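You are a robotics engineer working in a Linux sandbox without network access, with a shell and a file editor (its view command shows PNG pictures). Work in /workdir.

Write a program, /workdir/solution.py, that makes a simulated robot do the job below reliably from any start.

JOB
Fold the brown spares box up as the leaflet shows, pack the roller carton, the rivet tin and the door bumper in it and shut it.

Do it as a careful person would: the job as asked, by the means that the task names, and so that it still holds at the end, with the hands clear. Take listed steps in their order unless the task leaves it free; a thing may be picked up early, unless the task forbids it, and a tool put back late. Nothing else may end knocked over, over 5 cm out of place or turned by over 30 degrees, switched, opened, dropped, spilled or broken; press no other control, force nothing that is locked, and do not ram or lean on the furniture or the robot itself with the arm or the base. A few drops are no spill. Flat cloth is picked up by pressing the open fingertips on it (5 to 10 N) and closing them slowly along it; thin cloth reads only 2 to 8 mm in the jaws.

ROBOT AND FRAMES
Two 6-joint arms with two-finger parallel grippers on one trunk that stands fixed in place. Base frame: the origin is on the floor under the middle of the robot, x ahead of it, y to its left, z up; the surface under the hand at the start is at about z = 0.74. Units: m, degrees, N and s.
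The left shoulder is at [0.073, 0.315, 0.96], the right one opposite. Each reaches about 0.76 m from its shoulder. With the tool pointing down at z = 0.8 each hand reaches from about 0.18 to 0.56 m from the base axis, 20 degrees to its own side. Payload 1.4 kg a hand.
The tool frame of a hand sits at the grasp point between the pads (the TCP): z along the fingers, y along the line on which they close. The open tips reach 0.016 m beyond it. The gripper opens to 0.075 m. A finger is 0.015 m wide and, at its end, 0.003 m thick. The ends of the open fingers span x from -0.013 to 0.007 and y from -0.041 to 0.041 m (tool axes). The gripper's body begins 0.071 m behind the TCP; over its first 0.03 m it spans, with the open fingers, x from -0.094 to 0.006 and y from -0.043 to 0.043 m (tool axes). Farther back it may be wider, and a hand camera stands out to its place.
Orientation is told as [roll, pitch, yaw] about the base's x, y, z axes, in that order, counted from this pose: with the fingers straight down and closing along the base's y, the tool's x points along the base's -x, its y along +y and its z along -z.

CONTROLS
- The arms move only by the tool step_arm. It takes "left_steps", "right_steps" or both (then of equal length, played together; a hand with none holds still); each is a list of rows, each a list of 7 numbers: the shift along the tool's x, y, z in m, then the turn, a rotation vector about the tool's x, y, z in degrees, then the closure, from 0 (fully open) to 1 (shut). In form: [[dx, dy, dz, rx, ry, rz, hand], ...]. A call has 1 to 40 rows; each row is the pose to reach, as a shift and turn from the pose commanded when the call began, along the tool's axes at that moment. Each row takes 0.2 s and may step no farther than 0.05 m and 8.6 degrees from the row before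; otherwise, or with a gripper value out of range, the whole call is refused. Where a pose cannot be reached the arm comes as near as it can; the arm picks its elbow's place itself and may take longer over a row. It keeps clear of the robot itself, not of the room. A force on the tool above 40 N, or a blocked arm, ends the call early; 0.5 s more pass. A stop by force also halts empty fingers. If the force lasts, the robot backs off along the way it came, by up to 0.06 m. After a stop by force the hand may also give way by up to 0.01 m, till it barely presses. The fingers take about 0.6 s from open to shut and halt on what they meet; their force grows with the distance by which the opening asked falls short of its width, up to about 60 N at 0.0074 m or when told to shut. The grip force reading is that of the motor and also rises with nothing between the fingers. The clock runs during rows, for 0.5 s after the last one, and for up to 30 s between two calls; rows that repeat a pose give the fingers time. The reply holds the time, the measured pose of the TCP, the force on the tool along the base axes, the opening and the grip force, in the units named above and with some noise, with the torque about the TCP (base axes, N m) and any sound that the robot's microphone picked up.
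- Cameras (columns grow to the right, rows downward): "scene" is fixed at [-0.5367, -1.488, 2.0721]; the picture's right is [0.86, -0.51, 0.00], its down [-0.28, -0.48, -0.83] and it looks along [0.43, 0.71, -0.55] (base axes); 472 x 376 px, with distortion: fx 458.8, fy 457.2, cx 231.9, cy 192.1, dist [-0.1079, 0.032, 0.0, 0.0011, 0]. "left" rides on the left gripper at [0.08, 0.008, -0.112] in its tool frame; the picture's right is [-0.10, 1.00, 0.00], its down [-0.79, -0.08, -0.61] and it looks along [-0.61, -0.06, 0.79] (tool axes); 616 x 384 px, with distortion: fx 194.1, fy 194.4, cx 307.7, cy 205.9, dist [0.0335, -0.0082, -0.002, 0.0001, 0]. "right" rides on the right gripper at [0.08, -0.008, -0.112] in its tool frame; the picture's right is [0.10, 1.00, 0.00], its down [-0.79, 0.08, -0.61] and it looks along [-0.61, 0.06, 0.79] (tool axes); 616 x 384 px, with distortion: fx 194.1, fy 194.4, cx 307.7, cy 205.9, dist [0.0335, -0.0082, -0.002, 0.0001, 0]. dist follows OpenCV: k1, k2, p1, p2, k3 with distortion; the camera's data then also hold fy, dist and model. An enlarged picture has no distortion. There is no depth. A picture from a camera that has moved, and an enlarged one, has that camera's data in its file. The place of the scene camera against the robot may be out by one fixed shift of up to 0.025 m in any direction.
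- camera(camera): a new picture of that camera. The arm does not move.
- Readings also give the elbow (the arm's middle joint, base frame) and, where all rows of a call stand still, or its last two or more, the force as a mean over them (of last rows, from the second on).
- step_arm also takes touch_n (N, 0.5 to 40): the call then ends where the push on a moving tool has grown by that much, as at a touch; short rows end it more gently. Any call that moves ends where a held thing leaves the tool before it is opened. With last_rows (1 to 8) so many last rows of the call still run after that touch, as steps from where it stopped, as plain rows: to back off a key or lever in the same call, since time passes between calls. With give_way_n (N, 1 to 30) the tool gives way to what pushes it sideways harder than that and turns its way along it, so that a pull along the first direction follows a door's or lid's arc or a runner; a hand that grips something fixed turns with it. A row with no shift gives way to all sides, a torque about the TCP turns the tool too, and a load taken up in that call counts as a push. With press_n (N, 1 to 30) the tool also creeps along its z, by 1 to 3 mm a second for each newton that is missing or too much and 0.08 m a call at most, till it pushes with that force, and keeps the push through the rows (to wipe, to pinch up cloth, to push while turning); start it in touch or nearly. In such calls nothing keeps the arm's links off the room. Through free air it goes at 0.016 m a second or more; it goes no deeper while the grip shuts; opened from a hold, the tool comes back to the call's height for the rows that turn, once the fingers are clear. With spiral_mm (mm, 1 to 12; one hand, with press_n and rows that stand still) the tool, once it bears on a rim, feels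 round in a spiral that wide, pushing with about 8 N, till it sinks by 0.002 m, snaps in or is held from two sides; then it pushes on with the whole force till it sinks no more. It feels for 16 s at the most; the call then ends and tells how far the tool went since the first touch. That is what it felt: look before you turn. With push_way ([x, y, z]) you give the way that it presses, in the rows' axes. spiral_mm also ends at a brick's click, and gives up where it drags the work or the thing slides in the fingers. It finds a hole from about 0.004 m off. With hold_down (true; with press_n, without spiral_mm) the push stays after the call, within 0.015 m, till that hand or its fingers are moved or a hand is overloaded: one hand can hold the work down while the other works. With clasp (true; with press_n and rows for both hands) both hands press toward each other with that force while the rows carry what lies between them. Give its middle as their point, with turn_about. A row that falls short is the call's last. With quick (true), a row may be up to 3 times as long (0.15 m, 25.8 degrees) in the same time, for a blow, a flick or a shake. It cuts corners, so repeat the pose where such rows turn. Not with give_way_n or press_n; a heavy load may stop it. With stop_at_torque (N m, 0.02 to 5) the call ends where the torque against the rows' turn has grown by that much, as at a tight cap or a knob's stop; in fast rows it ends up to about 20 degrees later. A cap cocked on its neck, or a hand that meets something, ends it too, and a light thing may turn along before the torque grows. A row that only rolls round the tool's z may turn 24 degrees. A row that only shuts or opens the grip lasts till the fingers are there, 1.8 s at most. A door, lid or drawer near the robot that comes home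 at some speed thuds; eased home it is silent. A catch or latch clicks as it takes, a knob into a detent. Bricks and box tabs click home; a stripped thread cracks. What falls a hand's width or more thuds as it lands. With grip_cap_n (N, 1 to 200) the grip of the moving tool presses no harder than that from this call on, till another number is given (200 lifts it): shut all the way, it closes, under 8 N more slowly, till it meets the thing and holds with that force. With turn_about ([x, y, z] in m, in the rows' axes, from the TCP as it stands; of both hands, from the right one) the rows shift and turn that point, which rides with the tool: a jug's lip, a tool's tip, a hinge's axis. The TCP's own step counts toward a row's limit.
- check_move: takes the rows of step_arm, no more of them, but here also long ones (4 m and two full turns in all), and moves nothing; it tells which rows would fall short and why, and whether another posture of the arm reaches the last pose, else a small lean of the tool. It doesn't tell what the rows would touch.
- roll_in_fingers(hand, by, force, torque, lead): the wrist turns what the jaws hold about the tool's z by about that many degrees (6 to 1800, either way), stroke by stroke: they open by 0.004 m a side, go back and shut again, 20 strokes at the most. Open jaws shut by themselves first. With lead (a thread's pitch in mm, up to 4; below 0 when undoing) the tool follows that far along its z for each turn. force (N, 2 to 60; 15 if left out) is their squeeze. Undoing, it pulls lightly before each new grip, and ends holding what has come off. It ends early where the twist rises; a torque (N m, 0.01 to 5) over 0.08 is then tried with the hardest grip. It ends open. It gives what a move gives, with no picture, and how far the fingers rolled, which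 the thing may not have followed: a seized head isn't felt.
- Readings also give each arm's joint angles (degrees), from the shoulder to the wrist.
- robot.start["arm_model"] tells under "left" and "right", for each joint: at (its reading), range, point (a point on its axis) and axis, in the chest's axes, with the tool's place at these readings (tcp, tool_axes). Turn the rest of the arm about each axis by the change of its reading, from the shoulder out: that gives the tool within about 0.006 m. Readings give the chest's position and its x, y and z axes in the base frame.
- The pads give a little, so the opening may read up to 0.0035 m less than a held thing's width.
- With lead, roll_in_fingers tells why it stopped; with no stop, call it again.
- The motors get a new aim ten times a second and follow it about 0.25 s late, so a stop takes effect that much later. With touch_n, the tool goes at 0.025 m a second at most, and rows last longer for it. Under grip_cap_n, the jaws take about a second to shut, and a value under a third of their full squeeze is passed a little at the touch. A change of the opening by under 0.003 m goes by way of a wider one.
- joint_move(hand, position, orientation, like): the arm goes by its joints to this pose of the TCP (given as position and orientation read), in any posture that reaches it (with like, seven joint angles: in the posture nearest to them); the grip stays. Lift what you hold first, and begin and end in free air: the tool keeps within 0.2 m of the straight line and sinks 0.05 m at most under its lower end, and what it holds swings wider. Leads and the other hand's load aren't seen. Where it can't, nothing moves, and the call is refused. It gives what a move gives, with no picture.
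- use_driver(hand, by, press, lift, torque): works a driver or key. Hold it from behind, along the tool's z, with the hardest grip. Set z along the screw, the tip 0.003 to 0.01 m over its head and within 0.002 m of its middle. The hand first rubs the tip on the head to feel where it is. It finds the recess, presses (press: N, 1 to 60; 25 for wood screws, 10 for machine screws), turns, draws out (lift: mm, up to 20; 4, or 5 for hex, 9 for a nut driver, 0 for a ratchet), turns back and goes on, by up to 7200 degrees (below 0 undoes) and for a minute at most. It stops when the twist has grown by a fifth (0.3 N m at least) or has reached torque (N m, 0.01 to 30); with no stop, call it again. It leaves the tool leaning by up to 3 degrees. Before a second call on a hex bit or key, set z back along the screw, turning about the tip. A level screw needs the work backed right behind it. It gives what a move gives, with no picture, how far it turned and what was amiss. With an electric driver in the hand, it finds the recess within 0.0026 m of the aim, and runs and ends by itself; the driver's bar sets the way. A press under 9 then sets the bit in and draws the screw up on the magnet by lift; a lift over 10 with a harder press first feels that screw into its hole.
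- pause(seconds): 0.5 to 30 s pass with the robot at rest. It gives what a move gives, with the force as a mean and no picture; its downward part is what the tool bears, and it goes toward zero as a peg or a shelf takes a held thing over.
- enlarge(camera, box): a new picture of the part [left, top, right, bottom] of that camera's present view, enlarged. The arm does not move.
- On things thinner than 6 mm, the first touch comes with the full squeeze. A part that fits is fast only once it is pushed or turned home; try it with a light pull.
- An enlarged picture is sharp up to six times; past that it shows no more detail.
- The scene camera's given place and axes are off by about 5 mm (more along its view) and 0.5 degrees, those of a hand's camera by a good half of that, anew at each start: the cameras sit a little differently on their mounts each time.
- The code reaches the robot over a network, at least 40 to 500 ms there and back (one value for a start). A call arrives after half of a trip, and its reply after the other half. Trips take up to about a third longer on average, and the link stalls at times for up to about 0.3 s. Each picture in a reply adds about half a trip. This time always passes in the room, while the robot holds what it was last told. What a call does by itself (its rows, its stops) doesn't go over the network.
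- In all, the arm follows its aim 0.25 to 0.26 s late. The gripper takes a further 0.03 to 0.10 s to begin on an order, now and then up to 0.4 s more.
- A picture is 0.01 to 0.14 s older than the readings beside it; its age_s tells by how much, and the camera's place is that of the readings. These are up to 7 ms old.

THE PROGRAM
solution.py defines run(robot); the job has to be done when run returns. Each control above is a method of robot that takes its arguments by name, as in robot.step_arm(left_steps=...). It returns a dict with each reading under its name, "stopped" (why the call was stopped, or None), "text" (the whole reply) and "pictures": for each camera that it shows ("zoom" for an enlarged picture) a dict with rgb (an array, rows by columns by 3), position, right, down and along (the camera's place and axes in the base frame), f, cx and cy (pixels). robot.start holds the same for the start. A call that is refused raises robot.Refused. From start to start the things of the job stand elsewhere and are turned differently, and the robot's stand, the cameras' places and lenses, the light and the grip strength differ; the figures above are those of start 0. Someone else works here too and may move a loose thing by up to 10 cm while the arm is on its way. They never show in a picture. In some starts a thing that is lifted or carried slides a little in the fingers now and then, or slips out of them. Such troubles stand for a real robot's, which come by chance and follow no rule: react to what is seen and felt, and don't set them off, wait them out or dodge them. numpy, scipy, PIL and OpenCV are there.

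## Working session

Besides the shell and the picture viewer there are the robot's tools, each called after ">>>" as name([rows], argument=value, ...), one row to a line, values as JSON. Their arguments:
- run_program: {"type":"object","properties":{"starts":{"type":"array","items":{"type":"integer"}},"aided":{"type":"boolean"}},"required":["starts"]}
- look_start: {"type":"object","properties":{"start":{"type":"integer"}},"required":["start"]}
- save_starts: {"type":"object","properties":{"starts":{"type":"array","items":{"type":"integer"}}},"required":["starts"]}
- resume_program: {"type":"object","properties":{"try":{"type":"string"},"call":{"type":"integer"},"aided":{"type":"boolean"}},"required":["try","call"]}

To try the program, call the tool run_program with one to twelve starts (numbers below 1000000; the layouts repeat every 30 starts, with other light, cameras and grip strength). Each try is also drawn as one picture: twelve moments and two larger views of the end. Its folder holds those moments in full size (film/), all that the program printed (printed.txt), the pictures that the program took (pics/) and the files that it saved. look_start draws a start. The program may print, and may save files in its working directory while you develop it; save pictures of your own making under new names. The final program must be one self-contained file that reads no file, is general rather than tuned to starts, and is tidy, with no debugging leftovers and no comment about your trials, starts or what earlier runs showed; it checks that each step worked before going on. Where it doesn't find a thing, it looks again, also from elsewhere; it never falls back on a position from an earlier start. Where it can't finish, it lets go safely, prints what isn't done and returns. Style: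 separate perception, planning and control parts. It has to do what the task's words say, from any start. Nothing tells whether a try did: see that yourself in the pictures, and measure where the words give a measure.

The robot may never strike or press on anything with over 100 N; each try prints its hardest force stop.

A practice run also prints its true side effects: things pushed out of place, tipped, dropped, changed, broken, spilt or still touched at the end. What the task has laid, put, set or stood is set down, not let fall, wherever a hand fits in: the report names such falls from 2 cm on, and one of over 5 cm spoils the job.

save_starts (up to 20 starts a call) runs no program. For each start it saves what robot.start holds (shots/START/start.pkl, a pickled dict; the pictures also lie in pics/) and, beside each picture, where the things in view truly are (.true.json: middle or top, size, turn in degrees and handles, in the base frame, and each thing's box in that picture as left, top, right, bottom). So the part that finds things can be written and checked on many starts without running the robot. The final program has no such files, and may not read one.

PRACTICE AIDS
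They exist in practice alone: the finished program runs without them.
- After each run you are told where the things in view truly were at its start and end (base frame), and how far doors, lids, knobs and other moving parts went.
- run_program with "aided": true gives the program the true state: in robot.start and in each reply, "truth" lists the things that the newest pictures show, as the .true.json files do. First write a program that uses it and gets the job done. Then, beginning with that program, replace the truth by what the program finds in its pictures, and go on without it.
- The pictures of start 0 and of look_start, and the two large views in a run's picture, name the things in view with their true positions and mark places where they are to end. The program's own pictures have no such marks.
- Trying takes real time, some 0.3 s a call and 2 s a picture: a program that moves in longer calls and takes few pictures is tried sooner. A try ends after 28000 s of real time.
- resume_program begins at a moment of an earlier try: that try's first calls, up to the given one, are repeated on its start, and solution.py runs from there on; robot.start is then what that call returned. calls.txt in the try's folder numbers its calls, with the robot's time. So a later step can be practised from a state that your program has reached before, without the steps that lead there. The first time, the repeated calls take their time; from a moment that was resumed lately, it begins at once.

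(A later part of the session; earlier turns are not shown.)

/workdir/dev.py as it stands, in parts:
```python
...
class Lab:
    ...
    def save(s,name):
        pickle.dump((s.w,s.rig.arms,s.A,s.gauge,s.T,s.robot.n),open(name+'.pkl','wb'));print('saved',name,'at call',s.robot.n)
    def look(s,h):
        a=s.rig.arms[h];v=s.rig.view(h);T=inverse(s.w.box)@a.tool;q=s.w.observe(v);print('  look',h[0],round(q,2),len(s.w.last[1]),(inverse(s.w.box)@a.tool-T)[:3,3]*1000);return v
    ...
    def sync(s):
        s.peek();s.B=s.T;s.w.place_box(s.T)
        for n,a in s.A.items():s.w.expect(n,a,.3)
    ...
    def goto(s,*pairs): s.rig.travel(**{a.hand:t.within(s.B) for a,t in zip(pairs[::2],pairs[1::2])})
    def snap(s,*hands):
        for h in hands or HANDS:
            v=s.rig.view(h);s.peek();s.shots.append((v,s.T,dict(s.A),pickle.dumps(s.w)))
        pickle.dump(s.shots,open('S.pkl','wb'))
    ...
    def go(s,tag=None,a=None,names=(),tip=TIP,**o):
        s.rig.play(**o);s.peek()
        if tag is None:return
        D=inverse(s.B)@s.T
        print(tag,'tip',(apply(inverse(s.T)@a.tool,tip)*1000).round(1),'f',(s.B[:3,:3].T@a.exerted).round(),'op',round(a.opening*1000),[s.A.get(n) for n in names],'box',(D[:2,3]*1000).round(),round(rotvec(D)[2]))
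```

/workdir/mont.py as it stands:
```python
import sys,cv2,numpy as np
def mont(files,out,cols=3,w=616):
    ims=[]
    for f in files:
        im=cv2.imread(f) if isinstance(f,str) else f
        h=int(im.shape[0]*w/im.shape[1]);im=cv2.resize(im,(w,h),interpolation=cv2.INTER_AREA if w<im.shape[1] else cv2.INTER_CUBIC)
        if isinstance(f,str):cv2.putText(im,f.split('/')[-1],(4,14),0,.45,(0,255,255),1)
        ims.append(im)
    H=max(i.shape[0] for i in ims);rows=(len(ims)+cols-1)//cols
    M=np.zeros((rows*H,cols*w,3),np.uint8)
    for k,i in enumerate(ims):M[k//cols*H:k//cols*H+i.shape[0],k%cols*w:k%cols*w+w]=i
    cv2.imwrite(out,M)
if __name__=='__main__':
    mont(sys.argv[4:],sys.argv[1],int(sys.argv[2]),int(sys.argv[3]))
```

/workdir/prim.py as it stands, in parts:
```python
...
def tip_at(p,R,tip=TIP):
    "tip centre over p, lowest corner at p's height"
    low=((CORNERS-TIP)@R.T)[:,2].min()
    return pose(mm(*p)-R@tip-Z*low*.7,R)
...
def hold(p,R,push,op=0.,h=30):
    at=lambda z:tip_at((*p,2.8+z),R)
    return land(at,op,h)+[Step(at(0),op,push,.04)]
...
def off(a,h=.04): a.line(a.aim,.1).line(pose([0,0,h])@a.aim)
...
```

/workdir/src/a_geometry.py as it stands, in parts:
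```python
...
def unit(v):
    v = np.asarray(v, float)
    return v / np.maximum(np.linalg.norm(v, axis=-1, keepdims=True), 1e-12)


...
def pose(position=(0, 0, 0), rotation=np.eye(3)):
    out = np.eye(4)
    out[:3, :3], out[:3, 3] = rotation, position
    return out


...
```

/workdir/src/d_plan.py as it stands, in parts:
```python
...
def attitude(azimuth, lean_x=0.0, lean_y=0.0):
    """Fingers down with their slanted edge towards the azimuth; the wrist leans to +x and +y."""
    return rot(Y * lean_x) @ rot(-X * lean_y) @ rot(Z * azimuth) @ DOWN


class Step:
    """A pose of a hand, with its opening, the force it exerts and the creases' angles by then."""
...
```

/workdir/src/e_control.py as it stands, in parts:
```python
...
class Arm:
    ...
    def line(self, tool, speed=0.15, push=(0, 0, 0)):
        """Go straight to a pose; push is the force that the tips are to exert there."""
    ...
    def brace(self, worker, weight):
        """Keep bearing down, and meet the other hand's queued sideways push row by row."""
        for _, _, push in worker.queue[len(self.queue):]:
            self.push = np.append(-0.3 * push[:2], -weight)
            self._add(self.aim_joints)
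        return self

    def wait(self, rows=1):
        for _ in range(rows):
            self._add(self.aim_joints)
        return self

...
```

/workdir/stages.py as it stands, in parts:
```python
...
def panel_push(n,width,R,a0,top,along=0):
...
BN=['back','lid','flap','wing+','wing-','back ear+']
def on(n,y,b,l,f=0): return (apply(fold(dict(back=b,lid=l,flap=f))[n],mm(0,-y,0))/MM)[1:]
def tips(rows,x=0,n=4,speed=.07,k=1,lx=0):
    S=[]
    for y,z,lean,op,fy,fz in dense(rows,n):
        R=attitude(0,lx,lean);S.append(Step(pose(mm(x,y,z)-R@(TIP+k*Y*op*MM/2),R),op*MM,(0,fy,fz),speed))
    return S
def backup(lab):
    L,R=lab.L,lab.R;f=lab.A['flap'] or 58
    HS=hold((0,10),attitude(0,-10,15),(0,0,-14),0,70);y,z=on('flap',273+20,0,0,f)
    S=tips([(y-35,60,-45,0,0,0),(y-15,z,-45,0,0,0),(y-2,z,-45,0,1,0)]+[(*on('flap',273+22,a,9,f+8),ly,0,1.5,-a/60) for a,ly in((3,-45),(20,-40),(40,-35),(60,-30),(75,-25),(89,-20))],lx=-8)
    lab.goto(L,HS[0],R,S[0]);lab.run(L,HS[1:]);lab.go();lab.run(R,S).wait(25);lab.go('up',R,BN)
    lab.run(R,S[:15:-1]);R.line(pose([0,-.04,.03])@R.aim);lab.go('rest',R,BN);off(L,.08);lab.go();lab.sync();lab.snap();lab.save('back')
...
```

View /workdir/runs/047_start24/film.png

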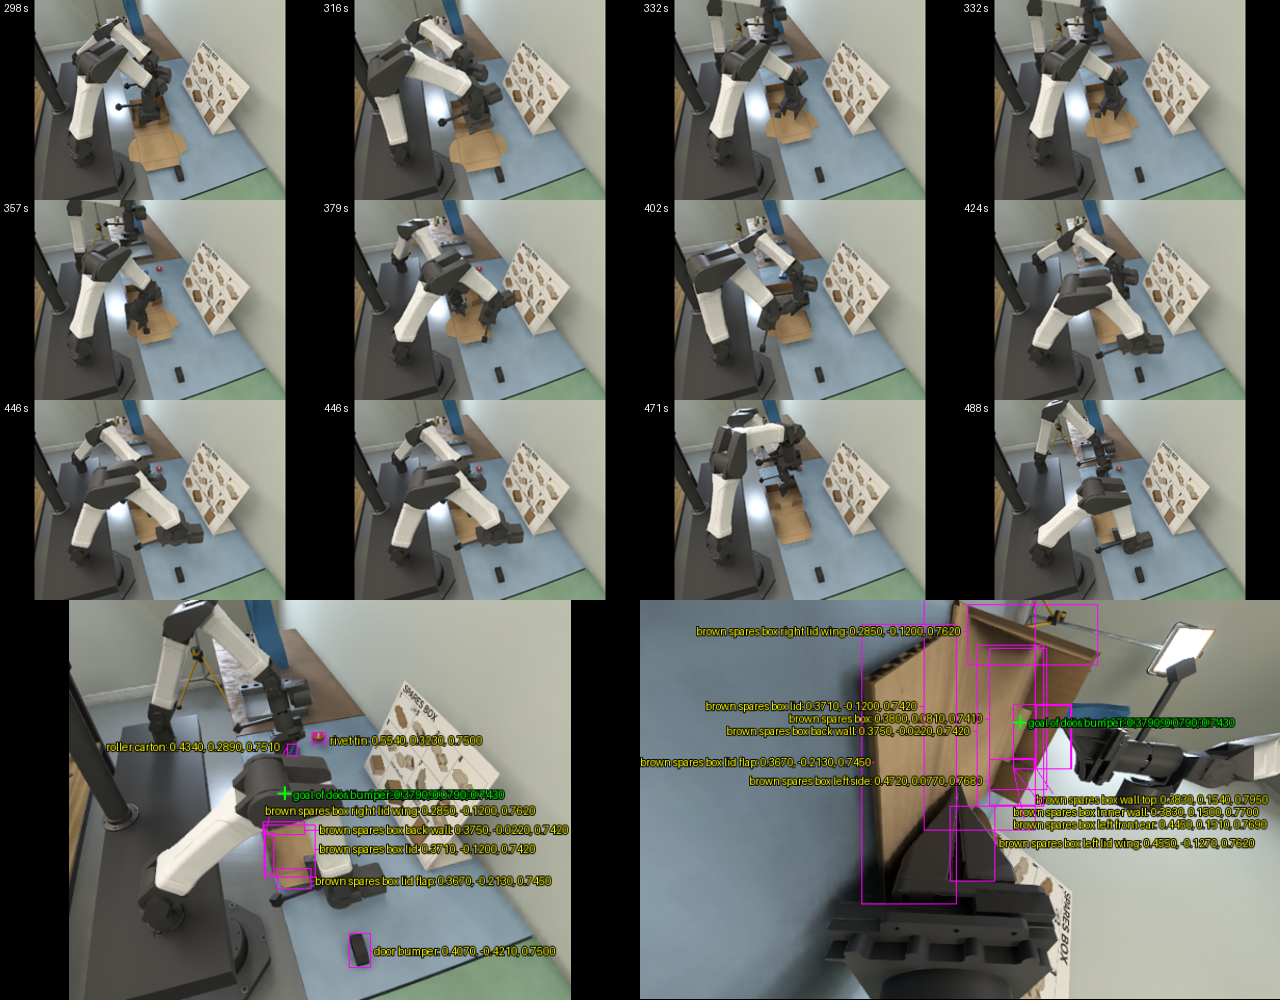

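```bash
cd /workdir && cat src/c_vision.py src/c_world.py
```

```text
from b_arm import *  # build: drop
from scipy.optimize import least_squares

# ======================================================================================
# Perception
# ======================================================================================


class View:
    """A hand camera's picture with its lens, and each arm's joint angles and opening."""

    def __init__(self, picture, hand, arms):
        self.hand, self.arms, self.joints = hand, arms, arms[hand][0]
        self.rgb = cv2.GaussianBlur(np.asarray(picture["rgb"], np.float32), (0, 0), 0.7)
        self.size = np.array(self.rgb.shape[1::-1])
        self.focal = np.array([picture["f"], picture.get("fy", picture["f"])], float)
        self.centre = np.array([picture["cx"], picture["cy"]], float)
        self.dist = np.asarray(picture.get("dist", np.zeros(5)), float)
        u, _, v = np.linalg.svd(np.array([picture["right"], picture["down"], picture["along"]]).T)
        self.told = pose(picture["position"], u @ v)

    def project(self, local):
        """Pixels of points that are given in the camera's frame."""
        depth = np.maximum(local[..., 2], 1e-4)
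        x, y = local[..., 0] / depth, local[..., 1] / depth
        k1, k2, p1, p2, k3 = self.dist
        r2 = np.minimum(x * x + y * y, 4.0)
        gain = 1 + r2 * (k1 + r2 * (k2 + r2 * k3))
        bent = np.stack([x * gain + 2 * p1 * x * y + p2 * (r2 + 2 * x * x),
                         y * gain + 2 * p2 * x * y + p1 * (r2 + 2 * y * y)], -1)
        return bent * self.focal + self.centre

    def rays(self, pixels):
        """Directions in the camera's frame, of depth 1."""
        rays = np.concatenate([(pixels - self.centre) / self.focal, pixels[..., :1] * 0 + 1], -1)
        for _ in range(5):
            rays[..., :2] += (pixels - self.project(rays)) / self.focal
        return rays

    def shows(self, local, border=3):
        pixels = self.project(local)
        ahead = np.hypot(local[..., 0], local[..., 1]) < 2 * local[..., 2]
        return ahead & (pixels > border).all(-1) & (pixels < self.size - 1 - border).all(-1)

    def colours(self, pixels):
        pixels = np.clip(pixels, -10, 5000).astype(np.float32)
        return cv2.remap(self.rgb, pixels[..., 0], pixels[..., 1], cv2.INTER_LINEAR,
                         borderMode=cv2.BORDER_REPLICATE)

    def across(self, local, along, outward):
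        """Pixels of edge points and the edges' outward normals in the picture."""
        pixels = self.project(local)
        normal = unit(self.project(local + along * MM) - pixels)[:, ::-1] * [1, -1]
        side = ((self.project(local + outward * MM) - pixels) * normal).sum(1, keepdims=True)
        return pixels, np.where(side < 0, -normal, normal)


def brownness(colours):
    """1 for the board's colour, 0 for grey, white and blue."""
    warmth = (colours[..., 0] - colours[..., 2]) / (colours.sum(-1) + 30)
    return np.clip((warmth - 0.04) / 0.08, 0, 1)


def _finger_outline():
    edges = [((6, 41.3, 12), (6, 45.0, -9), Y), ((6, 48.7, -19), (6, 62.3, -52), Y),
             ((-12, 37.9, 9), (-40, 39.5, -22), -Y), ((6, 38.5, 15.55), (6, 38.9, 15.55), Z)]
    rows = [np.array([mm(*a) + (mm(*b) - mm(*a)) * share, unit(mm(*b) - mm(*a)), out]) * [1, s, 1]
            for s in (1, -1) for a, b, out in edges
            for share in np.linspace(0, 1, 4 if out is Z else 10)]
    return np.transpose(rows, (1, 0, 2))


def find_mount(view, told):
    """The camera's true frame on the hand, from the outline of the open fingers."""
    points, along, outward = _finger_outline()

    def mount(x):
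        return pose(x[:3] * MM) @ told @ pose(rotation=rot(x[3:]))

    x = np.zeros(6)
    for reach in (12, 6, 3, 3):
        back = inverse(mount(x))
        turn = back[:3, :3].T
        pixels, normal = view.across(apply(back, points), along @ turn, outward @ turn)
        steps = np.arange(-reach - 1, reach + 1.01, 0.25)
        light = view.colours(pixels[:, None] + normal[:, None] * steps[:, None]).mean(-1)
        rise = light[:, 8:] - light[:, :-8]
        found = pixels + normal * steps[rise.argmax(1) + 4, None]
        normal = normal * (rise.max(1) > 10)[:, None]

        def misfit(x):
            gaps = ((view.project(apply(inverse(mount(x)), points)) - found) * normal).sum(1)
            return np.r_[gaps / 0.4, x[:3] / 4, x[3:] / 0.25]

        result = least_squares(misfit, x, loss="soft_l1")
        x = result.x
    agreeing = (np.abs(result.fun[:len(points)]) < 1.5) & normal.any(1)
    return mount(x), agreeing.mean()
from c_vision import *  # build: drop


def _edge_samples():
    """Points along the cut edges of the flat blank: panel number, place, outward direction."""
    owners, places, outwards = [], [], []
    for number, panel in enumerate(PANELS.values()):
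        for a, b in zip(panel.outline, np.roll(panel.outline, -1, 0)):
            count = int(np.linalg.norm(b - a) / (4 * MM))
            outward = unit(b - a)[::-1] * [1, -1]
            for point in np.linspace(a, b, count + 1)[1:-1]:
                beyond = np.array([point + outward * 0.5 * MM])
                if not any(inside_outline(other.outline, beyond)[0] for other in PANELS.values()):
                    owners.append(number)
                    places.append([*point, BOARD / 2])
                    outwards.append([*outward, 0])
    return np.array(owners), np.array(places), np.array(outwards)


def _hangs_on(name, crease):
    return name is not None and (name == crease or _hangs_on(PANELS[name].parent, crease))


EDGE_OWNER, EDGE_PLACE, EDGE_OUTWARD = _edge_samples()
HANGS_ON = np.array([[_hangs_on(name, crease) for crease in CREASES] for name in PANELS])


def hidden_by(balls, eye, targets, margin):
    ways, offsets = targets - eye, balls[:, :3] - eye
    lengths = np.linalg.norm(ways, axis=1, keepdims=True)
    ahead = ways / lengths @ offsets.T
    aside = (offsets ** 2).sum(1) - ahead ** 2
    return ((aside < (balls[:, 3] + margin) ** 2) & (ahead > 0) & (ahead < lengths)).any(1)


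class Edges:
    """The cut edges of the box that a picture should show, and where it does show them."""

    def __init__(self, view, camera, box, angles, balls):
        frames = fold(angles)
        stack = np.array([box @ frames[name] for name in PANELS])[EDGE_OWNER]
        middle = np.einsum("nij,nj->ni", stack[:, :3, :3], EDGE_PLACE) + stack[:, :3, 3]
        outward = np.einsum("nij,nj->ni", stack[:, :3, :3], EDGE_OUTWARD)
        eye, back = camera[:3, 3], inverse(camera)
        face = stack[:, :3, 2] * np.sign(((eye - middle) * stack[:, :3, 2]).sum(1))[:, None]
        rim_shows = ((eye - middle) * outward).sum(1) > 0
        points = middle + face * BOARD * np.where(rim_shows, 0.2, 0.5)[:, None]
        pixels, normal = view.across(apply(back, points), np.cross(face, outward) @ camera[:3, :3],
                                     outward @ camera[:3, :3])

        def hit(offset):
            rays = apply(camera, view.rays(pixels + normal * offset) * apply(back, points)[:, 2:])
            return first_hit(frames, apply(inverse(box), eye), apply(inverse(box), rays))

        keep = view.shows(apply(back, points), 6) & ~hidden_by(balls, eye, points, 2 * MM)
        keep &= (np.abs(hit(-3) - 1) < 0.1) & np.isinf(hit(2.5)) & np.isinf(hit(5))
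        self.owner, self.flat = EDGE_OWNER[keep], None
        self.points, self.pixels, self.normal = points[keep], pixels[keep], normal[keep]
        self.view, self.back = view, back
        self.flat = np.einsum("nji,nj->ni", stack[keep, :3, :3], self.points - stack[keep, :3, 3])

    def search(self, reach):
        """How far outward each edge really is (px), or nan."""
        steps = np.arange(-reach - 3, reach + 3.01, 0.5)
        colours = self.view.colours(self.pixels[:, None] + self.normal[:, None] * steps[:, None])
        brown, warm = brownness(colours), colours[..., 0] - colours[..., 2]
        drop = (brown[:, :-12] - brown[:, 12:] > 0.5) * (warm[:, 4:-8] - warm[:, 8:-4])
        best = (drop * (1 - 0.4 * np.abs(steps[6:-6]) / reach)).argmax(1).clip(1, drop.shape[1] - 2)
        a, b, c = (drop[np.arange(len(best)), best + k] for k in (-1, 0, 1))
        offset = steps[best + 6] + np.clip(0.25 * (a - c) / np.minimum(a - 2 * b + c, -1e-3), -1, 1)
        return np.where((b > 8) & (a > 0) & (c > 0), offset, np.nan)

    def gradient(self):
        """Pixels outward for each metre that a point moves along the base's axes."""
        moved = self.view.project(apply(self.back, self.points[:, None] + np.eye(3) * 1e-4))
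        return ((moved - self.pixels[:, None]) * self.normal[:, None]).sum(-1) / 1e-4


class World:
    """What is known: the arms' errors, the box's pose and its creases, with their covariance."""

    ERRORS = {"left": slice(0, 17), "right": slice(23, 40)}
    SLACK = {"left": slice(17, 23), "right": slice(40, 46)}
    BOX, ANGLES = slice(46, 52), slice(52, 66)
    SLACK_SPREAD = np.array([0.1, 0.08, 0.1, 0.2, 0.2, 0.3])

    def __init__(self):
        self.state = np.zeros(66)
        spread = np.full(66, 0.3)
        for hand in HANDS:
            self.state[self.ERRORS[hand]] = ERROR_MEAN
            spread[self.ERRORS[hand]], spread[self.SLACK[hand]] = ERROR_SPREAD, self.SLACK_SPREAD
        spread[self.BOX] = 50, 50, 0.2, 0.1, 0.1, 10
        self.covariance = np.diag(spread ** 2)
        self.mount, self.seen_from = {}, {}

    # ---- reading the state

    @property
    def box(self):
        x, y, z, roll, pitch, yaw = self.state[self.BOX]
        return pose(mm(x, y, z) + Z * TABLE_Z, rot([roll, pitch, 0]) @ rot(Z * yaw))

    @property
    def angles(self):
        return dict(zip(CREASES, self.state[self.ANGLES]))

    def doubt(self, crease):
        return np.sqrt(np.diag(self.covariance)[self.ANGLES][CREASES.index(crease)])

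    def tool(self, hand, joints):
        return true_pose(hand, joints + self.state[self.SLACK[hand]], self.state[self.ERRORS[hand]])

    def camera(self, view):
        return self.tool(view.hand, view.joints) @ self.mount[view.hand]

    def joints_for(self, hand, tool):
        joints = backward(hand, tool)
        for _ in range(3):
            joints = backward(hand, tool @ inverse(self.tool(hand, joints)) @ forward(hand, joints))
        return joints

    def gap_to_things(self, b):
        return ((.635 - b[:, 0]) * cos(20) + (b[:, 2] - .74) * sin(20) - b[:, 3]).min()

    # ---- what the hands have done

    def place_box(self, frame):
        self.state[self.BOX] = *(frame[:2, 3] / MM), 0, 0, 0, heading(frame[:, 0])

    def loosen_box(self, shift, turn):
        self.covariance[self.BOX, self.BOX] += np.diag([shift / MM, shift / MM, 0, 0, 0, turn]) ** 2

    def expect(self, crease, angle, spread):
        index = self.ANGLES.start + CREASES.index(crease)
        self.covariance[index] = self.covariance[:, index] = 0
        self.state[index], self.covariance[index, index] = angle, spread ** 2

    def forget_slack(self, hand, joints):
        moved = np.abs(joints - self.seen_from.get(hand, joints)).max()
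        kept, part = 0.9 * np.exp(-moved / 15), self.SLACK[hand]
        self.state[part] *= kept
        self.covariance[part] *= kept
        self.covariance[:, part] *= kept
        self.covariance[part, part] += np.diag(self.SLACK_SPREAD ** 2) * (1 - kept ** 2)
        self.seen_from[hand] = joints

    # ---- what the cameras show

    def observe(self, view, guess=None):
        """Fit the state to a picture. Gives the share of the expected edges that it shows."""
        self.forget_slack(view.hand, view.joints)
        prior, firmness = self.state.copy(), np.linalg.inv(self.covariance)
        twists = self._camera_twists(view)
        reach, agreeing = None, 0.0
        for turn in range(8):
            camera = self.camera(view)
            edges = Edges(view, camera, self.box, self.angles, self._arms_in(view))
            if len(edges.points) < 15:
                break
            slopes = self._slopes(edges, camera, twists)
            if reach is None:
                reach = np.clip(3 * np.sqrt((slopes @ self.covariance * slopes).sum(1).max()), 6, 24)
            if guess is not None and turn < 2:
                moved = apply(guess @ inverse(self.box), edges.points)
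                offsets = ((view.project(moved) - edges.pixels) * edges.normal).sum(1)
                weights = np.full(len(offsets), 0.05)
            else:
                offsets = edges.search(reach)
                agreeing = (np.abs(offsets) < 1).mean()
                weights = np.nan_to_num(1 / (1 + (offsets / max(reach / 5, 0.6)) ** 2))
                reach = max(3, round(reach * 0.6))
            information = firmness + slopes.T * weights @ slopes
            pull = slopes.T @ np.nan_to_num(weights * offsets) + firmness @ (prior - self.state)
            self.state += np.linalg.solve(information, pull)
        self.last = edges, offsets  # build: drop
        if agreeing < 0.4:
            self.state = prior
        else:
            self.covariance = np.linalg.inv(information)
        return agreeing

    def _arms_in(self, view):
        """The parts of the arms that may hide something from this camera."""
        parts = []
        for hand, (joints, opening) in view.arms.items():
            other = hand != view.hand
            parts += [hand_balls(self.tool(hand, joints), opening, camera=other)]
            parts += [arm_balls(hand, joints)] * other
        return np.vstack(parts)

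    def _camera_twists(self, view):
        """Shift and turn (radians) of the camera for each unit of the state."""
        twists, camera = np.zeros((len(self.state), 6)), self.camera(view)
        for index in range(self.ERRORS[view.hand].start, self.SLACK[view.hand].stop):
            self.state[index] += 0.01
            moved = self.camera(view)
            self.state[index] -= 0.01
            twists[index] = *(moved - camera)[:3, 3], *np.radians(rotvec(moved @ inverse(camera)))
        return twists / 0.01

    def _slopes(self, edges, camera, twists):
        """Pixels that each edge point moves outward for each unit of the state."""
        gradient, box = edges.gradient(), self.box

        def moments(point):
            return np.cross(edges.points - point, gradient)

        slopes = -np.hstack([gradient, moments(camera[:3, 3])]) @ twists.T
        slopes[:, self.BOX] = np.hstack([gradient * MM, np.radians(moments(box[:3, 3]))])
        frames = fold(self.angles)
        for k, crease in enumerate(CREASES):
            frame, panel = box @ frames[crease], PANELS[crease]
            turning = np.radians(moments(apply(frame, panel.pivot)) @ frame[:3, :3] @ panel.axis)
            slopes[:, self.ANGLES.start + k] = turning * HANGS_ON[edges.owner, k]
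        return slopes


class Chart:
    """A picture laid out on a level plane, as seen from above. Rows run along x, columns along y."""

    def __init__(self, view, camera, corner, size, cell, height=TABLE_Z):
        self.corner, self.cell = np.asarray(corner, float), cell
        cells = np.stack(np.indices(np.round(np.array(size) / cell).astype(int)), -1)
        self.places = np.dstack([self.corner + cells * cell, np.full(cells.shape[:2], height)])
        local = apply(inverse(camera), self.places)
        self.seen = view.shows(local)
        self.rgb = view.colours(view.project(local))


def find_blank(view, camera):
    """Where the flat blank lies if the camera is where it seems to be, and how well it fits."""
    chart = Chart(view, camera, (-0.25, -0.9), (1.3, 1.8), 5 * MM)
    light = chart.rgb.mean(-1)
    telling = chart.seen & (light > 0.55 * np.median(light[chart.seen]))
    evidence = ((2 * brownness(chart.rgb) - 1) * telling).astype(np.float32)
    half, best = 72, (0.0, None)
    for yaw in range(-180, 180, 4):
        shape = np.zeros((2 * half + 1,) * 2, np.float32)
        for panel in PANELS.values():
            corners = panel.outline @ rot(Z * yaw)[:2, :2].T / chart.cell + half
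            cv2.fillPoly(shape, [np.round(corners[:, ::-1]).astype(np.int32)], 1.0)
        template = 2 * shape - cv2.dilate(shape, np.ones((13, 13), np.uint8))
        fit = cv2.matchTemplate(evidence, template / np.abs(template).sum(), cv2.TM_CCORR)
        row, column = np.unravel_index(fit.argmax(), fit.shape)
        if fit.max() > best[0]:
            best = fit.max(), pose(chart.places[row + half, column + half], rot(Z * yaw))
    return best
```

```bash
cd /workdir
cat > solution.py <<'E'
import sys
sys.path.insert(0,'/workdir')
from stages import *
def run(robot):
    lab=Lab(robot,load='047_start24/lidparts');L,R=lab.L,lab.R
    n='flap';S,B=panel_push(n,45,attitude(0,-5,-42),lab.A[n],105,0)
    HS=hold((0,-185),attitude(0,-15,15),(0,0,-18),0,40)
    lab.goto(L,HS[0],R,S[0]);lab.look('left');lab.look('right');lab.sync();lab.run(L,HS[1:]);lab.go(grip_cap_n=200)
    lab.run(R,S[:3]);lab.go('near',R,[n]);lab.look('right');lab.sync()
    lab.run(R,S[2:4]);lab.go('touch',R,[n]);lab.snap('right')
    lab.run(R,S[4:8]);L.brace(R,18);lab.go('mid',R,[n])
    lab.run(R,S[8:]).wait(35);L.brace(R,18);lab.go('top',R,[n])
    lab.run(R,B);L.brace(R,18);lab.go('rest',R,[n]);lab.sync()
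    off(L,.04);lab.go();lab.snap('right');lab.save('flap')
    assert lab.A[n]>40 or not lab.robot.last['truth']
    backup(lab)
E
BOX="pose([.38,.08,.74],rot(Z*-2))" python dry.py; grep -n "stopped in row" -A12 runs/047_start24/texts.txt | cut -c1-400 | tail -15
```

```text
970:--- 158 step_arm stopped in row 13 (left hand): the force on the tool passed its limit at 40 N (the readings are from after the stop); the commanded pose is now the measured one
971-clock: 487.6
972-left_position: [0.3778, 0.1574, 0.8133]
973-left_orientation: [-17.6, -8.0, -1.2]
974-left_wrist_force: [0.2, 0.2, 2.9]
975-left_ft_torque: [-0.05, 0.13, -0.01]
976-left_opening: 0.0
977-left_grip_force: 0.1
978-left_joint angles: [15.3, 25.6, 0.0, 114.5, 27.8, 74.9, 14.5]
979-left_elbow: [0.1889, 0.265, 1.1979]
980-right_position: [0.3705, -0.172, 0.7548]
981-right_orientation: [65.3, -5.8, -3.6]
982-right_wrist_force: [-0.3, 0.4, -1.1]
--
992:stopped in row 13 (left hand): the force on the tool passed its limit at 40 N (the readings are from after the stop); the commanded pose is now the measured one
```

>>> resume_program(try="047_start24", call=146, aided=true)

```text
start 24: the program crashed; ended at 475 s after 15 calls; force stops 0; side effects: none; picture: runs/048_start24/film.png
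truly, at the start (base frame, m): brown spares box middle [0.443, 0.001, 0.741], turned -176.0 degrees; roller carton middle [0.434, 0.289, 0.751], turned -118.0 degrees; brown spares box inside top [0.443, 0.0, 0.743], turned -176.0 degrees; rivet tin middle [0.554, 0.323, 0.75], turned -109.0 degrees; door bumper middle [0.408, -0.417, 0.75], turned 85.0 degrees; brown spares box right front ear middle [0.319, 0.096, 0.741], turned to -0.0 degrees (shut 90.0, open 0.0); brown spares box wall top middle [0.435, 0.134, 0.741], turned to -0.0 degrees (shut 90.0, open 0.0); brown spares box inner wall middle [0.433, 0.164, 0.741], turned to -0.0 degrees (shut 90.0, open 0.0); brown spares box front wall middle [0.437, 0.104, 0.741], turned to -0.0 degrees (shut 90.0, open 0.0); brown spares box right side middle [0.325, -0.006, 0.741], turned to 0.0 degrees (shut 90.0, open 0.0); brown spares box right back ear middle [0.332, -0.109, 0.741], turned to 0.0 degrees (shut 90.0, open 0.0); brown spares box right lid wing middle [0.35, -0.21, 0.741], turned to 0.0 degrees (shut 90.0, open 0.0); brown spares box back wall middle [0.45, -0.102, 0.741], turned to -0.0 degrees (shut 90.0, open 0.0); brown spares box left front ear middle [0.554, 0.111, 0.741], turned to -0.0 degrees (shut 90.0, open 0.0); brown spares box lid middle [0.457, -0.2, 0.741], turned to 0.0 degrees (shut 90.0, open 0.0); brown spares box left side middle [0.561, 0.009, 0.741], turned to 0.0 degrees (shut 90.0, open 0.0)
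truly, at the end (base frame, m): brown spares box middle [0.38, 0.075, 0.742], turned 178.0 degrees; roller carton middle [0.434, 0.289, 0.751], turned -118.0 degrees; brown spares box inside top [0.38, 0.073, 0.743], turned 178.0 degrees; rivet tin middle [0.554, 0.323, 0.75], turned -109.0 degrees; door bumper middle [0.407, -0.421, 0.75], turned 85.0 degrees; brown spares box lid middle [0.372, -0.126, 0.741], turned to 0.0 degrees (shut 90.0, open 0.0); brown spares box lid flap middle [0.368, -0.219, 0.747], turned to 14.1 degrees (shut 90.0, open 0.0); brown spares box right lid wing middle [0.286, -0.126, 0.762], turned to 92.2 degrees (shut 90.0, open 0.0); brown spares box back wall middle [0.376, -0.028, 0.742], turned to -0.0 degrees (shut 90.0, open 0.0); brown spares box left lid wing middle [0.456, -0.133, 0.762], turned to 97.2 degrees (shut 90.0, open 0.0); brown spares box right back ear middle [0.313, -0.003, 0.769], turned to 76.6 degrees (shut 90.0, open 0.0); brown spares box left back ear middle [0.44, -0.007, 0.769], turned to 76.9 degrees (shut 90.0, open 0.0); brown spares box right side middle [0.288, 0.078, 0.768], turned to 88.7 degrees (shut 90.0, open 0.0); brown spares box left side middle [0.472, 0.071, 0.768], turned to 88.7 degrees (shut 90.0, open 0.0); brown spares box inner wall middle [0.383, 0.144, 0.77], turned to 99.0 degrees (shut 90.0, open 0.0); brown spares box wall top middle [0.383, 0.148, 0.795], turned to 80.1 degrees (shut 90.0, open 0.0)
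truly, parts that move: brown spares box right front ear turns from 90 (shut) to 0 (open) degrees: -0 at the start, -0 to 89.6 on the way, 89.6 at the end; brown spares box wall top turns from 90 (shut) to 0 (open) degrees: -0 at the start, -0 to 80.1 on the way, 80.1 at the end; brown spares box inner wall turns from 90 (shut) to 0 (open) degrees: -0 at the start, -0 to 99.2 on the way, 99 at the end; brown spares box front wall turns from 90 (shut) to 0 (open) degrees: -0 at the start, -0 to 89.6 on the way, 89.6 at the end; brown spares box right side turns from 90 (shut) to 0 (open) degrees: 0 at the start, 0 to 88.8 on the way, 88.7 at the end; brown spares box right back ear turns from 90 (shut) to 0 (open) degrees: 0 at the start, 0 to 76.8 on the way, 76.6 at the end; brown spares box right lid wing turns from 90 (shut) to 0 (open) degrees: 0 at the start, 0 to 155.6 on the way, 92.2 at the end; brown spares box back wall turns from 90 (shut) to 0 (open) degrees: -0 at the start, -0.1 to -0 on the way, -0 at the end
  look l 0.83 118 [-2.5 -4.5  1.4]
  look r 0.66 127 [0.2 0.1 0.5]
near tip [  -2.5 -329.9   10. ] f [-0. -0.  0.] op 0 [14.6] box [ 0. -0.] 0
  look r 0.56 112 [-0.5 -0.6 -0.1]
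touch tip [  -5.9 -313.    13.1] f [ 0.  3. -1.] op 0 [14.6] box [0. 0.] 0
mid tip [  -5.1 -290.9   42.7] f [-0. -0.  1.] op 0 [14.1] box [0. 0.] 0
top tip [  -5.5 -257.1   39.1] f [-0. -0. -1.] op 0 [14.1] box [0. 0.] 0
rest tip [  -0.3 -312.2   75.9] f [-0. -1.  1.] op 0 [14.1] box [ 0. -0.] 0
saved flap at call 161
Traceback (most recent call last):
  File "solution.py", line 15, in run
    assert lab.A[n]>40 or not lab.robot.last['truth']
           ^^^^^^^^^^^^^^^^^^^^^^^^^^^^^^^^^^^^^^^^^^
AssertionError
```

```bash
cd /workdir && cat >> stages.py <<'E'
def push2(n,width,R,a0,top,along=0,d=12,N=4):
    P=PANELS[n];o=P.outward;base=P.pivot/MM+np.abs(P.axis)*along
    E=lambda a:(o*cos(a)+Z*sin(a),Z*cos(a)-o*sin(a))
    face=np.degrees(np.arctan2(-R[2,2],-R[:,2]@o))+10
    def at(a,back=0,up=0):
        e,t=E(max(a,face));p=base+width*E(a)[0]-d*e-4.4*t;p[2]=max(p[2],.5)
        return tip_at(p+o*back+Z*up,R)
    def f(a):
        e,t=E(a);return -np.interp(a,[20,60,90,130],[N,2.5,1.5,0])*e+np.interp(a-a0,[0,25],[0,190/width])*t
    S=[Step(at(a0,16,35)),Step(at(a0,16,8)),Step(at(a0,16),speed=.02),Step(at(a0),0,f(a0),.03)]
    for a in np.linspace(a0,top,int((top-a0)/8)+2)[1:]:S.append(Step(at(a),0,f(a),.06,{n:a}))
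    rest=max(a0,top*.63-6)
    return S,[Step(at(a),0,f(a)*(a-rest)/(top-rest),.08) for a in np.linspace(top,rest,7)[1:]]+[Step(at(rest,10)),Step(at(rest,10,40))]
E
sed -i 's/panel_push(n,45,attitude(0,-5,-42),lab.A\[n\],105,0)/push2(n,45,attitude(0,-5,-42),lab.A[n],125,0)/' solution.py
sed -i 's/HS=hold((0,-185)/HS=hold((0,-170)/' solution.py
BOX="pose([.38,.08,.74],rot(Z*-2))" python dry.py
```

```text
(no output)
```

>>> resume_program(try="047_start24", call=146, aided=true)

```text
start 24: the program ran to its end; ended at 508 s after 24 calls; force stops 0; side effects: none; picture: runs/049_start24/film.png
truly, at the start (base frame, m): brown spares box middle [0.443, 0.001, 0.741], turned -176.0 degrees; roller carton middle [0.434, 0.289, 0.751], turned -118.0 degrees; brown spares box inside top [0.443, 0.0, 0.743], turned -176.0 degrees; rivet tin middle [0.554, 0.323, 0.75], turned -109.0 degrees; door bumper middle [0.408, -0.417, 0.75], turned 85.0 degrees; brown spares box right front ear middle [0.319, 0.096, 0.741], turned to -0.0 degrees (shut 90.0, open 0.0); brown spares box wall top middle [0.435, 0.134, 0.741], turned to -0.0 degrees (shut 90.0, open 0.0); brown spares box inner wall middle [0.433, 0.164, 0.741], turned to -0.0 degrees (shut 90.0, open 0.0); brown spares box front wall middle [0.437, 0.104, 0.741], turned to -0.0 degrees (shut 90.0, open 0.0); brown spares box right side middle [0.325, -0.006, 0.741], turned to 0.0 degrees (shut 90.0, open 0.0); brown spares box right back ear middle [0.332, -0.109, 0.741], turned to 0.0 degrees (shut 90.0, open 0.0); brown spares box right lid wing middle [0.35, -0.21, 0.741], turned to 0.0 degrees (shut 90.0, open 0.0); brown spares box back wall middle [0.45, -0.102, 0.741], turned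 to -0.0 degrees (shut 90.0, open 0.0); brown spares box left front ear middle [0.554, 0.111, 0.741], turned to -0.0 degrees (shut 90.0, open 0.0); brown spares box lid middle [0.457, -0.2, 0.741], turned to 0.0 degrees (shut 90.0, open 0.0); brown spares box left side middle [0.561, 0.009, 0.741], turned to 0.0 degrees (shut 90.0, open 0.0)
truly, at the end (base frame, m): brown spares box middle [0.38, 0.075, 0.741], turned 178.0 degrees; roller carton middle [0.434, 0.289, 0.751], turned -118.0 degrees; brown spares box inside top [0.38, 0.073, 0.743], turned 178.0 degrees; rivet tin middle [0.554, 0.323, 0.75], turned -109.0 degrees; door bumper middle [0.407, -0.421, 0.75], turned 85.0 degrees; brown spares box wall top middle [0.383, 0.148, 0.795], turned to 80.1 degrees (shut 90.0, open 0.0); brown spares box inner wall middle [0.383, 0.145, 0.77], turned to 99.0 degrees (shut 90.0, open 0.0); brown spares box front wall middle [0.383, 0.152, 0.768], turned to 89.5 degrees (shut 90.0, open 0.0); brown spares box right front ear middle [0.32, 0.151, 0.769], turned to 89.6 degrees (shut 90.0, open 0.0); brown spares box right side middle [0.288, 0.079, 0.768], turned to 88.7 degrees (shut 90.0, open 0.0); brown spares box left side middle [0.472, 0.071, 0.768], turned to 88.7 degrees (shut 90.0, open 0.0); brown spares box lid flap middle [0.369, -0.206, 0.762], turned to 67.9 degrees (shut 90.0, open 0.0); brown spares box right back ear middle [0.313, -0.002, 0.769], turned to 76.6 degrees (shut 90.0, open 0.0); brown spares box left back ear middle [0.44, -0.007, 0.769], turned to 76.9 degrees (shut 90.0, open 0.0); brown spares box back wall middle [0.376, -0.028, 0.742], turned to 0.0 degrees (shut 90.0, open 0.0); brown spares box lid middle [0.372, -0.126,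 0.742], turned to -0.0 degrees (shut 90.0, open 0.0)
truly, parts that move: brown spares box right front ear turns from 90 (shut) to 0 (open) degrees: -0 at the start, -0 to 89.6 on the way, 89.6 at the end; brown spares box wall top turns from 90 (shut) to 0 (open) degrees: -0 at the start, -0 to 80.1 on the way, 80.1 at the end; brown spares box inner wall turns from 90 (shut) to 0 (open) degrees: -0 at the start, -0 to 99.1 on the way, 99 at the end; brown spares box front wall turns from 90 (shut) to 0 (open) degrees: -0 at the start, -0 to 89.5 on the way, 89.5 at the end; brown spares box right side turns from 90 (shut) to 0 (open) degrees: 0 at the start, 0 to 88.7 on the way, 88.7 at the end; brown spares box right back ear turns from 90 (shut) to 0 (open) degrees: 0 at the start, 0 to 76.6 on the way, 76.6 at the end; brown spares box right lid wing turns from 90 (shut) to 0 (open) degrees: 0 at the start, 0 to 92.3 on the way, 92.2 at the end; brown spares box back wall turns from 90 (shut) to 0 (open) degrees: -0 at the start, -0.1 to -0 on the way, 0 at the end
  look l 0.78 121 [-3.3 -5.1  1.3]
  look r 0.69 131 [-0.1  0.4  0.5]
near tip [  -3.1 -329.     2.2] f [ 0. -0. -0.] op 0 [14.6] box [ 0. -0.] 0
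  look r 0.5 119 [ 0.1 -1.  -0.2]
touch tip [  -6.8 -310.     4.3] f [ 0.  3. -1.] op 0 [14.6] box [0. 0.] 0
mid tip [  -6.5 -298.6   25.2] f [ 1.  5. -0.] op 0 [45.5] box [0. 0.] 0
top tip [  -5.2 -256.9   30.4] f [ 1.  3. -2.] op 0 [116.5] box [-0.  0.] 0
rest tip [   0.5 -296.1   72.1] f [-0. -1.  0.] op 0 [67.9] box [-0.  0.] 0
saved flap at call 161
up tip [ -0.3 -30.1 195.2] f [-0. -1.  1.] op 0 [0.0, -0.0, 67.9, 97.1, 92.2, 76.9] box [-0.  0.] 0
rest tip [   0.5 -288.8  138.5] f [-0. -0.  1.] op 0 [0.0, -0.0, 67.9, 97.1, 92.2, 76.9] box [-0.  0.] 0
saved back at call 170
```

```bash
cd /workdir && cat >> stages.py <<'E'
def backup(lab):
    L,R=lab.L,lab.R;f=lab.A['flap'] or 68
    HS=hold((0,10),attitude(0,-10,15),(0,0,-14),0,70);y,z=on('flap',273+16,0,0,f)
    def row(a,ly,N):
        p=np.array(on('flap',273+16,a,min(a,10),f+4));e=unit(p-[-76.5,1.4]);t=np.array([e[1],-e[0]])
        return (*p,ly,0,*(-N*e+min(a/8,1.2)*t))
    S=tips([(y-35,60,-42,0,0,0),(y-15,z,-42,0,0,0)],lx=-8)+tips([(y-15,z,-42,0,0,0),row(0,-42,5)],lx=-8,speed=.03)[1:]
    U=tips([row(*r) for r in((0,-42,5),(10,-42,5),(20,-40,4),(40,-35,2.5),(60,-30,2),(75,-25,2),(90,-20,2))],lx=-8)
    lab.goto(L,HS[0],R,S[0]);lab.look('left');lab.look('right');lab.sync();lab.run(L,HS[1:]);lab.go();lab.run(R,S+U[:9]);lab.go('mid',R,BN);lab.run(R,U[9:]).wait(25);lab.go('up',R,BN)
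    lab.run(R,U[:13:-1]);R.line(pose([0,-.04,.03])@R.aim);lab.go('rest',R,BN);off(L,.08);lab.go();lab.sync();lab.snap();lab.save('back')
    assert lab.A['back']>30 or not lab.robot.last['truth']
E
cat > solution.py <<'E'
import sys
sys.path.insert(0,'/workdir')
from stages import *
def run(robot):
    lab=Lab(robot,load='049_start24/flap');L,R=lab.L,lab.R
    backup(lab)
E
BOX="pose([.38,.08,.74],rot(Z*-2))" python dry.py
```

```text
(no output)
```

>>> resume_program(try="049_start24", call=161, aided=true)

```text
start 24: the program crashed; ended at 508 s after 12 calls; force stops 0; side effects: none; picture: runs/050_start24/film.png
truly, at the start (base frame, m): brown spares box middle [0.443, 0.001, 0.741], turned -176.0 degrees; roller carton middle [0.434, 0.289, 0.751], turned -118.0 degrees; brown spares box inside top [0.443, 0.0, 0.743], turned -176.0 degrees; rivet tin middle [0.554, 0.323, 0.75], turned -109.0 degrees; door bumper middle [0.408, -0.417, 0.75], turned 85.0 degrees; brown spares box right front ear middle [0.319, 0.096, 0.741], turned to -0.0 degrees (shut 90.0, open 0.0); brown spares box wall top middle [0.435, 0.134, 0.741], turned to -0.0 degrees (shut 90.0, open 0.0); brown spares box inner wall middle [0.433, 0.164, 0.741], turned to -0.0 degrees (shut 90.0, open 0.0); brown spares box front wall middle [0.437, 0.104, 0.741], turned to -0.0 degrees (shut 90.0, open 0.0); brown spares box right side middle [0.325, -0.006, 0.741], turned to 0.0 degrees (shut 90.0, open 0.0); brown spares box right back ear middle [0.332, -0.109, 0.741], turned to 0.0 degrees (shut 90.0, open 0.0); brown spares box right lid wing middle [0.35, -0.21, 0.741], turned to 0.0 degrees (shut 90.0, open 0.0); brown spares box back wall middle [0.45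, -0.102, 0.741], turned to -0.0 degrees (shut 90.0, open 0.0); brown spares box left front ear middle [0.554, 0.111, 0.741], turned to -0.0 degrees (shut 90.0, open 0.0); brown spares box lid middle [0.457, -0.2, 0.741], turned to 0.0 degrees (shut 90.0, open 0.0); brown spares box left side middle [0.561, 0.009, 0.741], turned to 0.0 degrees (shut 90.0, open 0.0)
truly, at the end (base frame, m): brown spares box middle [0.38, 0.075, 0.741], turned 178.0 degrees; roller carton middle [0.434, 0.289, 0.751], turned -118.0 degrees; brown spares box inside top [0.38, 0.073, 0.743], turned 178.0 degrees; rivet tin middle [0.554, 0.323, 0.75], turned -109.0 degrees; door bumper middle [0.407, -0.421, 0.75], turned 85.0 degrees; brown spares box wall top middle [0.383, 0.148, 0.795], turned to 80.1 degrees (shut 90.0, open 0.0); brown spares box inner wall middle [0.383, 0.145, 0.77], turned to 99.0 degrees (shut 90.0, open 0.0); brown spares box front wall middle [0.383, 0.152, 0.768], turned to 89.5 degrees (shut 90.0, open 0.0); brown spares box right front ear middle [0.32, 0.151, 0.769], turned to 89.6 degrees (shut 90.0, open 0.0); brown spares box left side middle [0.472, 0.071, 0.768], turned to 88.7 degrees (shut 90.0, open 0.0); brown spares box right side middle [0.288, 0.079, 0.768], turned to 88.7 degrees (shut 90.0, open 0.0); brown spares box left back ear middle [0.44, -0.007, 0.769], turned to 76.9 degrees (shut 90.0, open 0.0); brown spares box right back ear middle [0.313, -0.002, 0.769], turned to 76.6 degrees (shut 90.0, open 0.0); brown spares box back wall middle [0.376, -0.028, 0.742], turned to 0.1 degrees (shut 90.0, open 0.0); brown spares box lid flap middle [0.369, -0.205, 0.767], turned to 67.9 degrees (shut 90.0, open 0.0); brown spares box right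 lid wing middle [0.286, -0.125, 0.764], turned to 92.2 degrees (shut 90.0, open 0.0)
truly, parts that move: brown spares box right front ear turns from 90 (shut) to 0 (open) degrees: -0 at the start, -0 to 89.6 on the way, 89.6 at the end; brown spares box wall top turns from 90 (shut) to 0 (open) degrees: -0 at the start, -0 to 80.1 on the way, 80.1 at the end; brown spares box inner wall turns from 90 (shut) to 0 (open) degrees: -0 at the start, -0 to 99.1 on the way, 99 at the end; brown spares box front wall turns from 90 (shut) to 0 (open) degrees: -0 at the start, -0 to 89.5 on the way, 89.5 at the end; brown spares box right side turns from 90 (shut) to 0 (open) degrees: 0 at the start, 0 to 88.7 on the way, 88.7 at the end; brown spares box right back ear turns from 90 (shut) to 0 (open) degrees: 0 at the start, 0 to 76.6 on the way, 76.6 at the end; brown spares box right lid wing turns from 90 (shut) to 0 (open) degrees: 0 at the start, 0 to 92.3 on the way, 92.2 at the end; brown spares box back wall turns from 90 (shut) to 0 (open) degrees: -0 at the start, -0.1 to 0.1 on the way, 0.1 at the end
  look l 0.9 126 [-1.4  0.3 -0.5]
  look r 0.59 127 [-1.2  0.4 -0.7]
mid tip [  -3.6 -242.   107.1] f [-0.  1.  1.] op 0 [0.0, 13.1, 82.9, 97.2, 92.2, 76.9] box [-0.  0.] 0
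up tip [ -2.1 -37.3 189.1] f [-0. -1.  1.] op 0 [0.1, 1.7, 82.9, 97.2, 92.2, 76.9] box [-0. -0.] 0
rest tip [   0.2 -209.9  204.3] f [-0. -1.  1.] op 0 [0.1, 1.7, 67.9, 97.2, 92.2, 76.9] box [-0. -0.] 0
saved back at call 173
Traceback (most recent call last):
  File "solution.py", line 6, in run
    backup(lab)
    ~~~~~~^^^^^
  File "/workdir/stages.py", line 182, in backup
    assert lab.A['back']>30 or not lab.robot.last['truth']
           ^^^^^^^^^^^^^^^^^^^^^^^^^^^^^^^^^^^^^^^^^^^^^^^
AssertionError
```

```bash
cd /workdir && ls runs/050_start24/film runs/050_start24/pics; python mont.py /tmp/m.png 2 1232 $(ls runs/050_start24/pics/*.png | tail -4)
```

```text
runs/050_start24/film:
00_446s.png
01_446s.png
02_470s.png
03_470s.png
04_470s.png
05_470s.png
06_499s.png
07_499s.png
08_499s.png
09_499s.png
10_508s.png
11_508s.png

runs/050_start24/pics:
209_right.json
209_right.png
212_left.json
212_left.png
213_right.json
213_right.png
221_left.json
221_left.png
222_right.json
222_right.png
```

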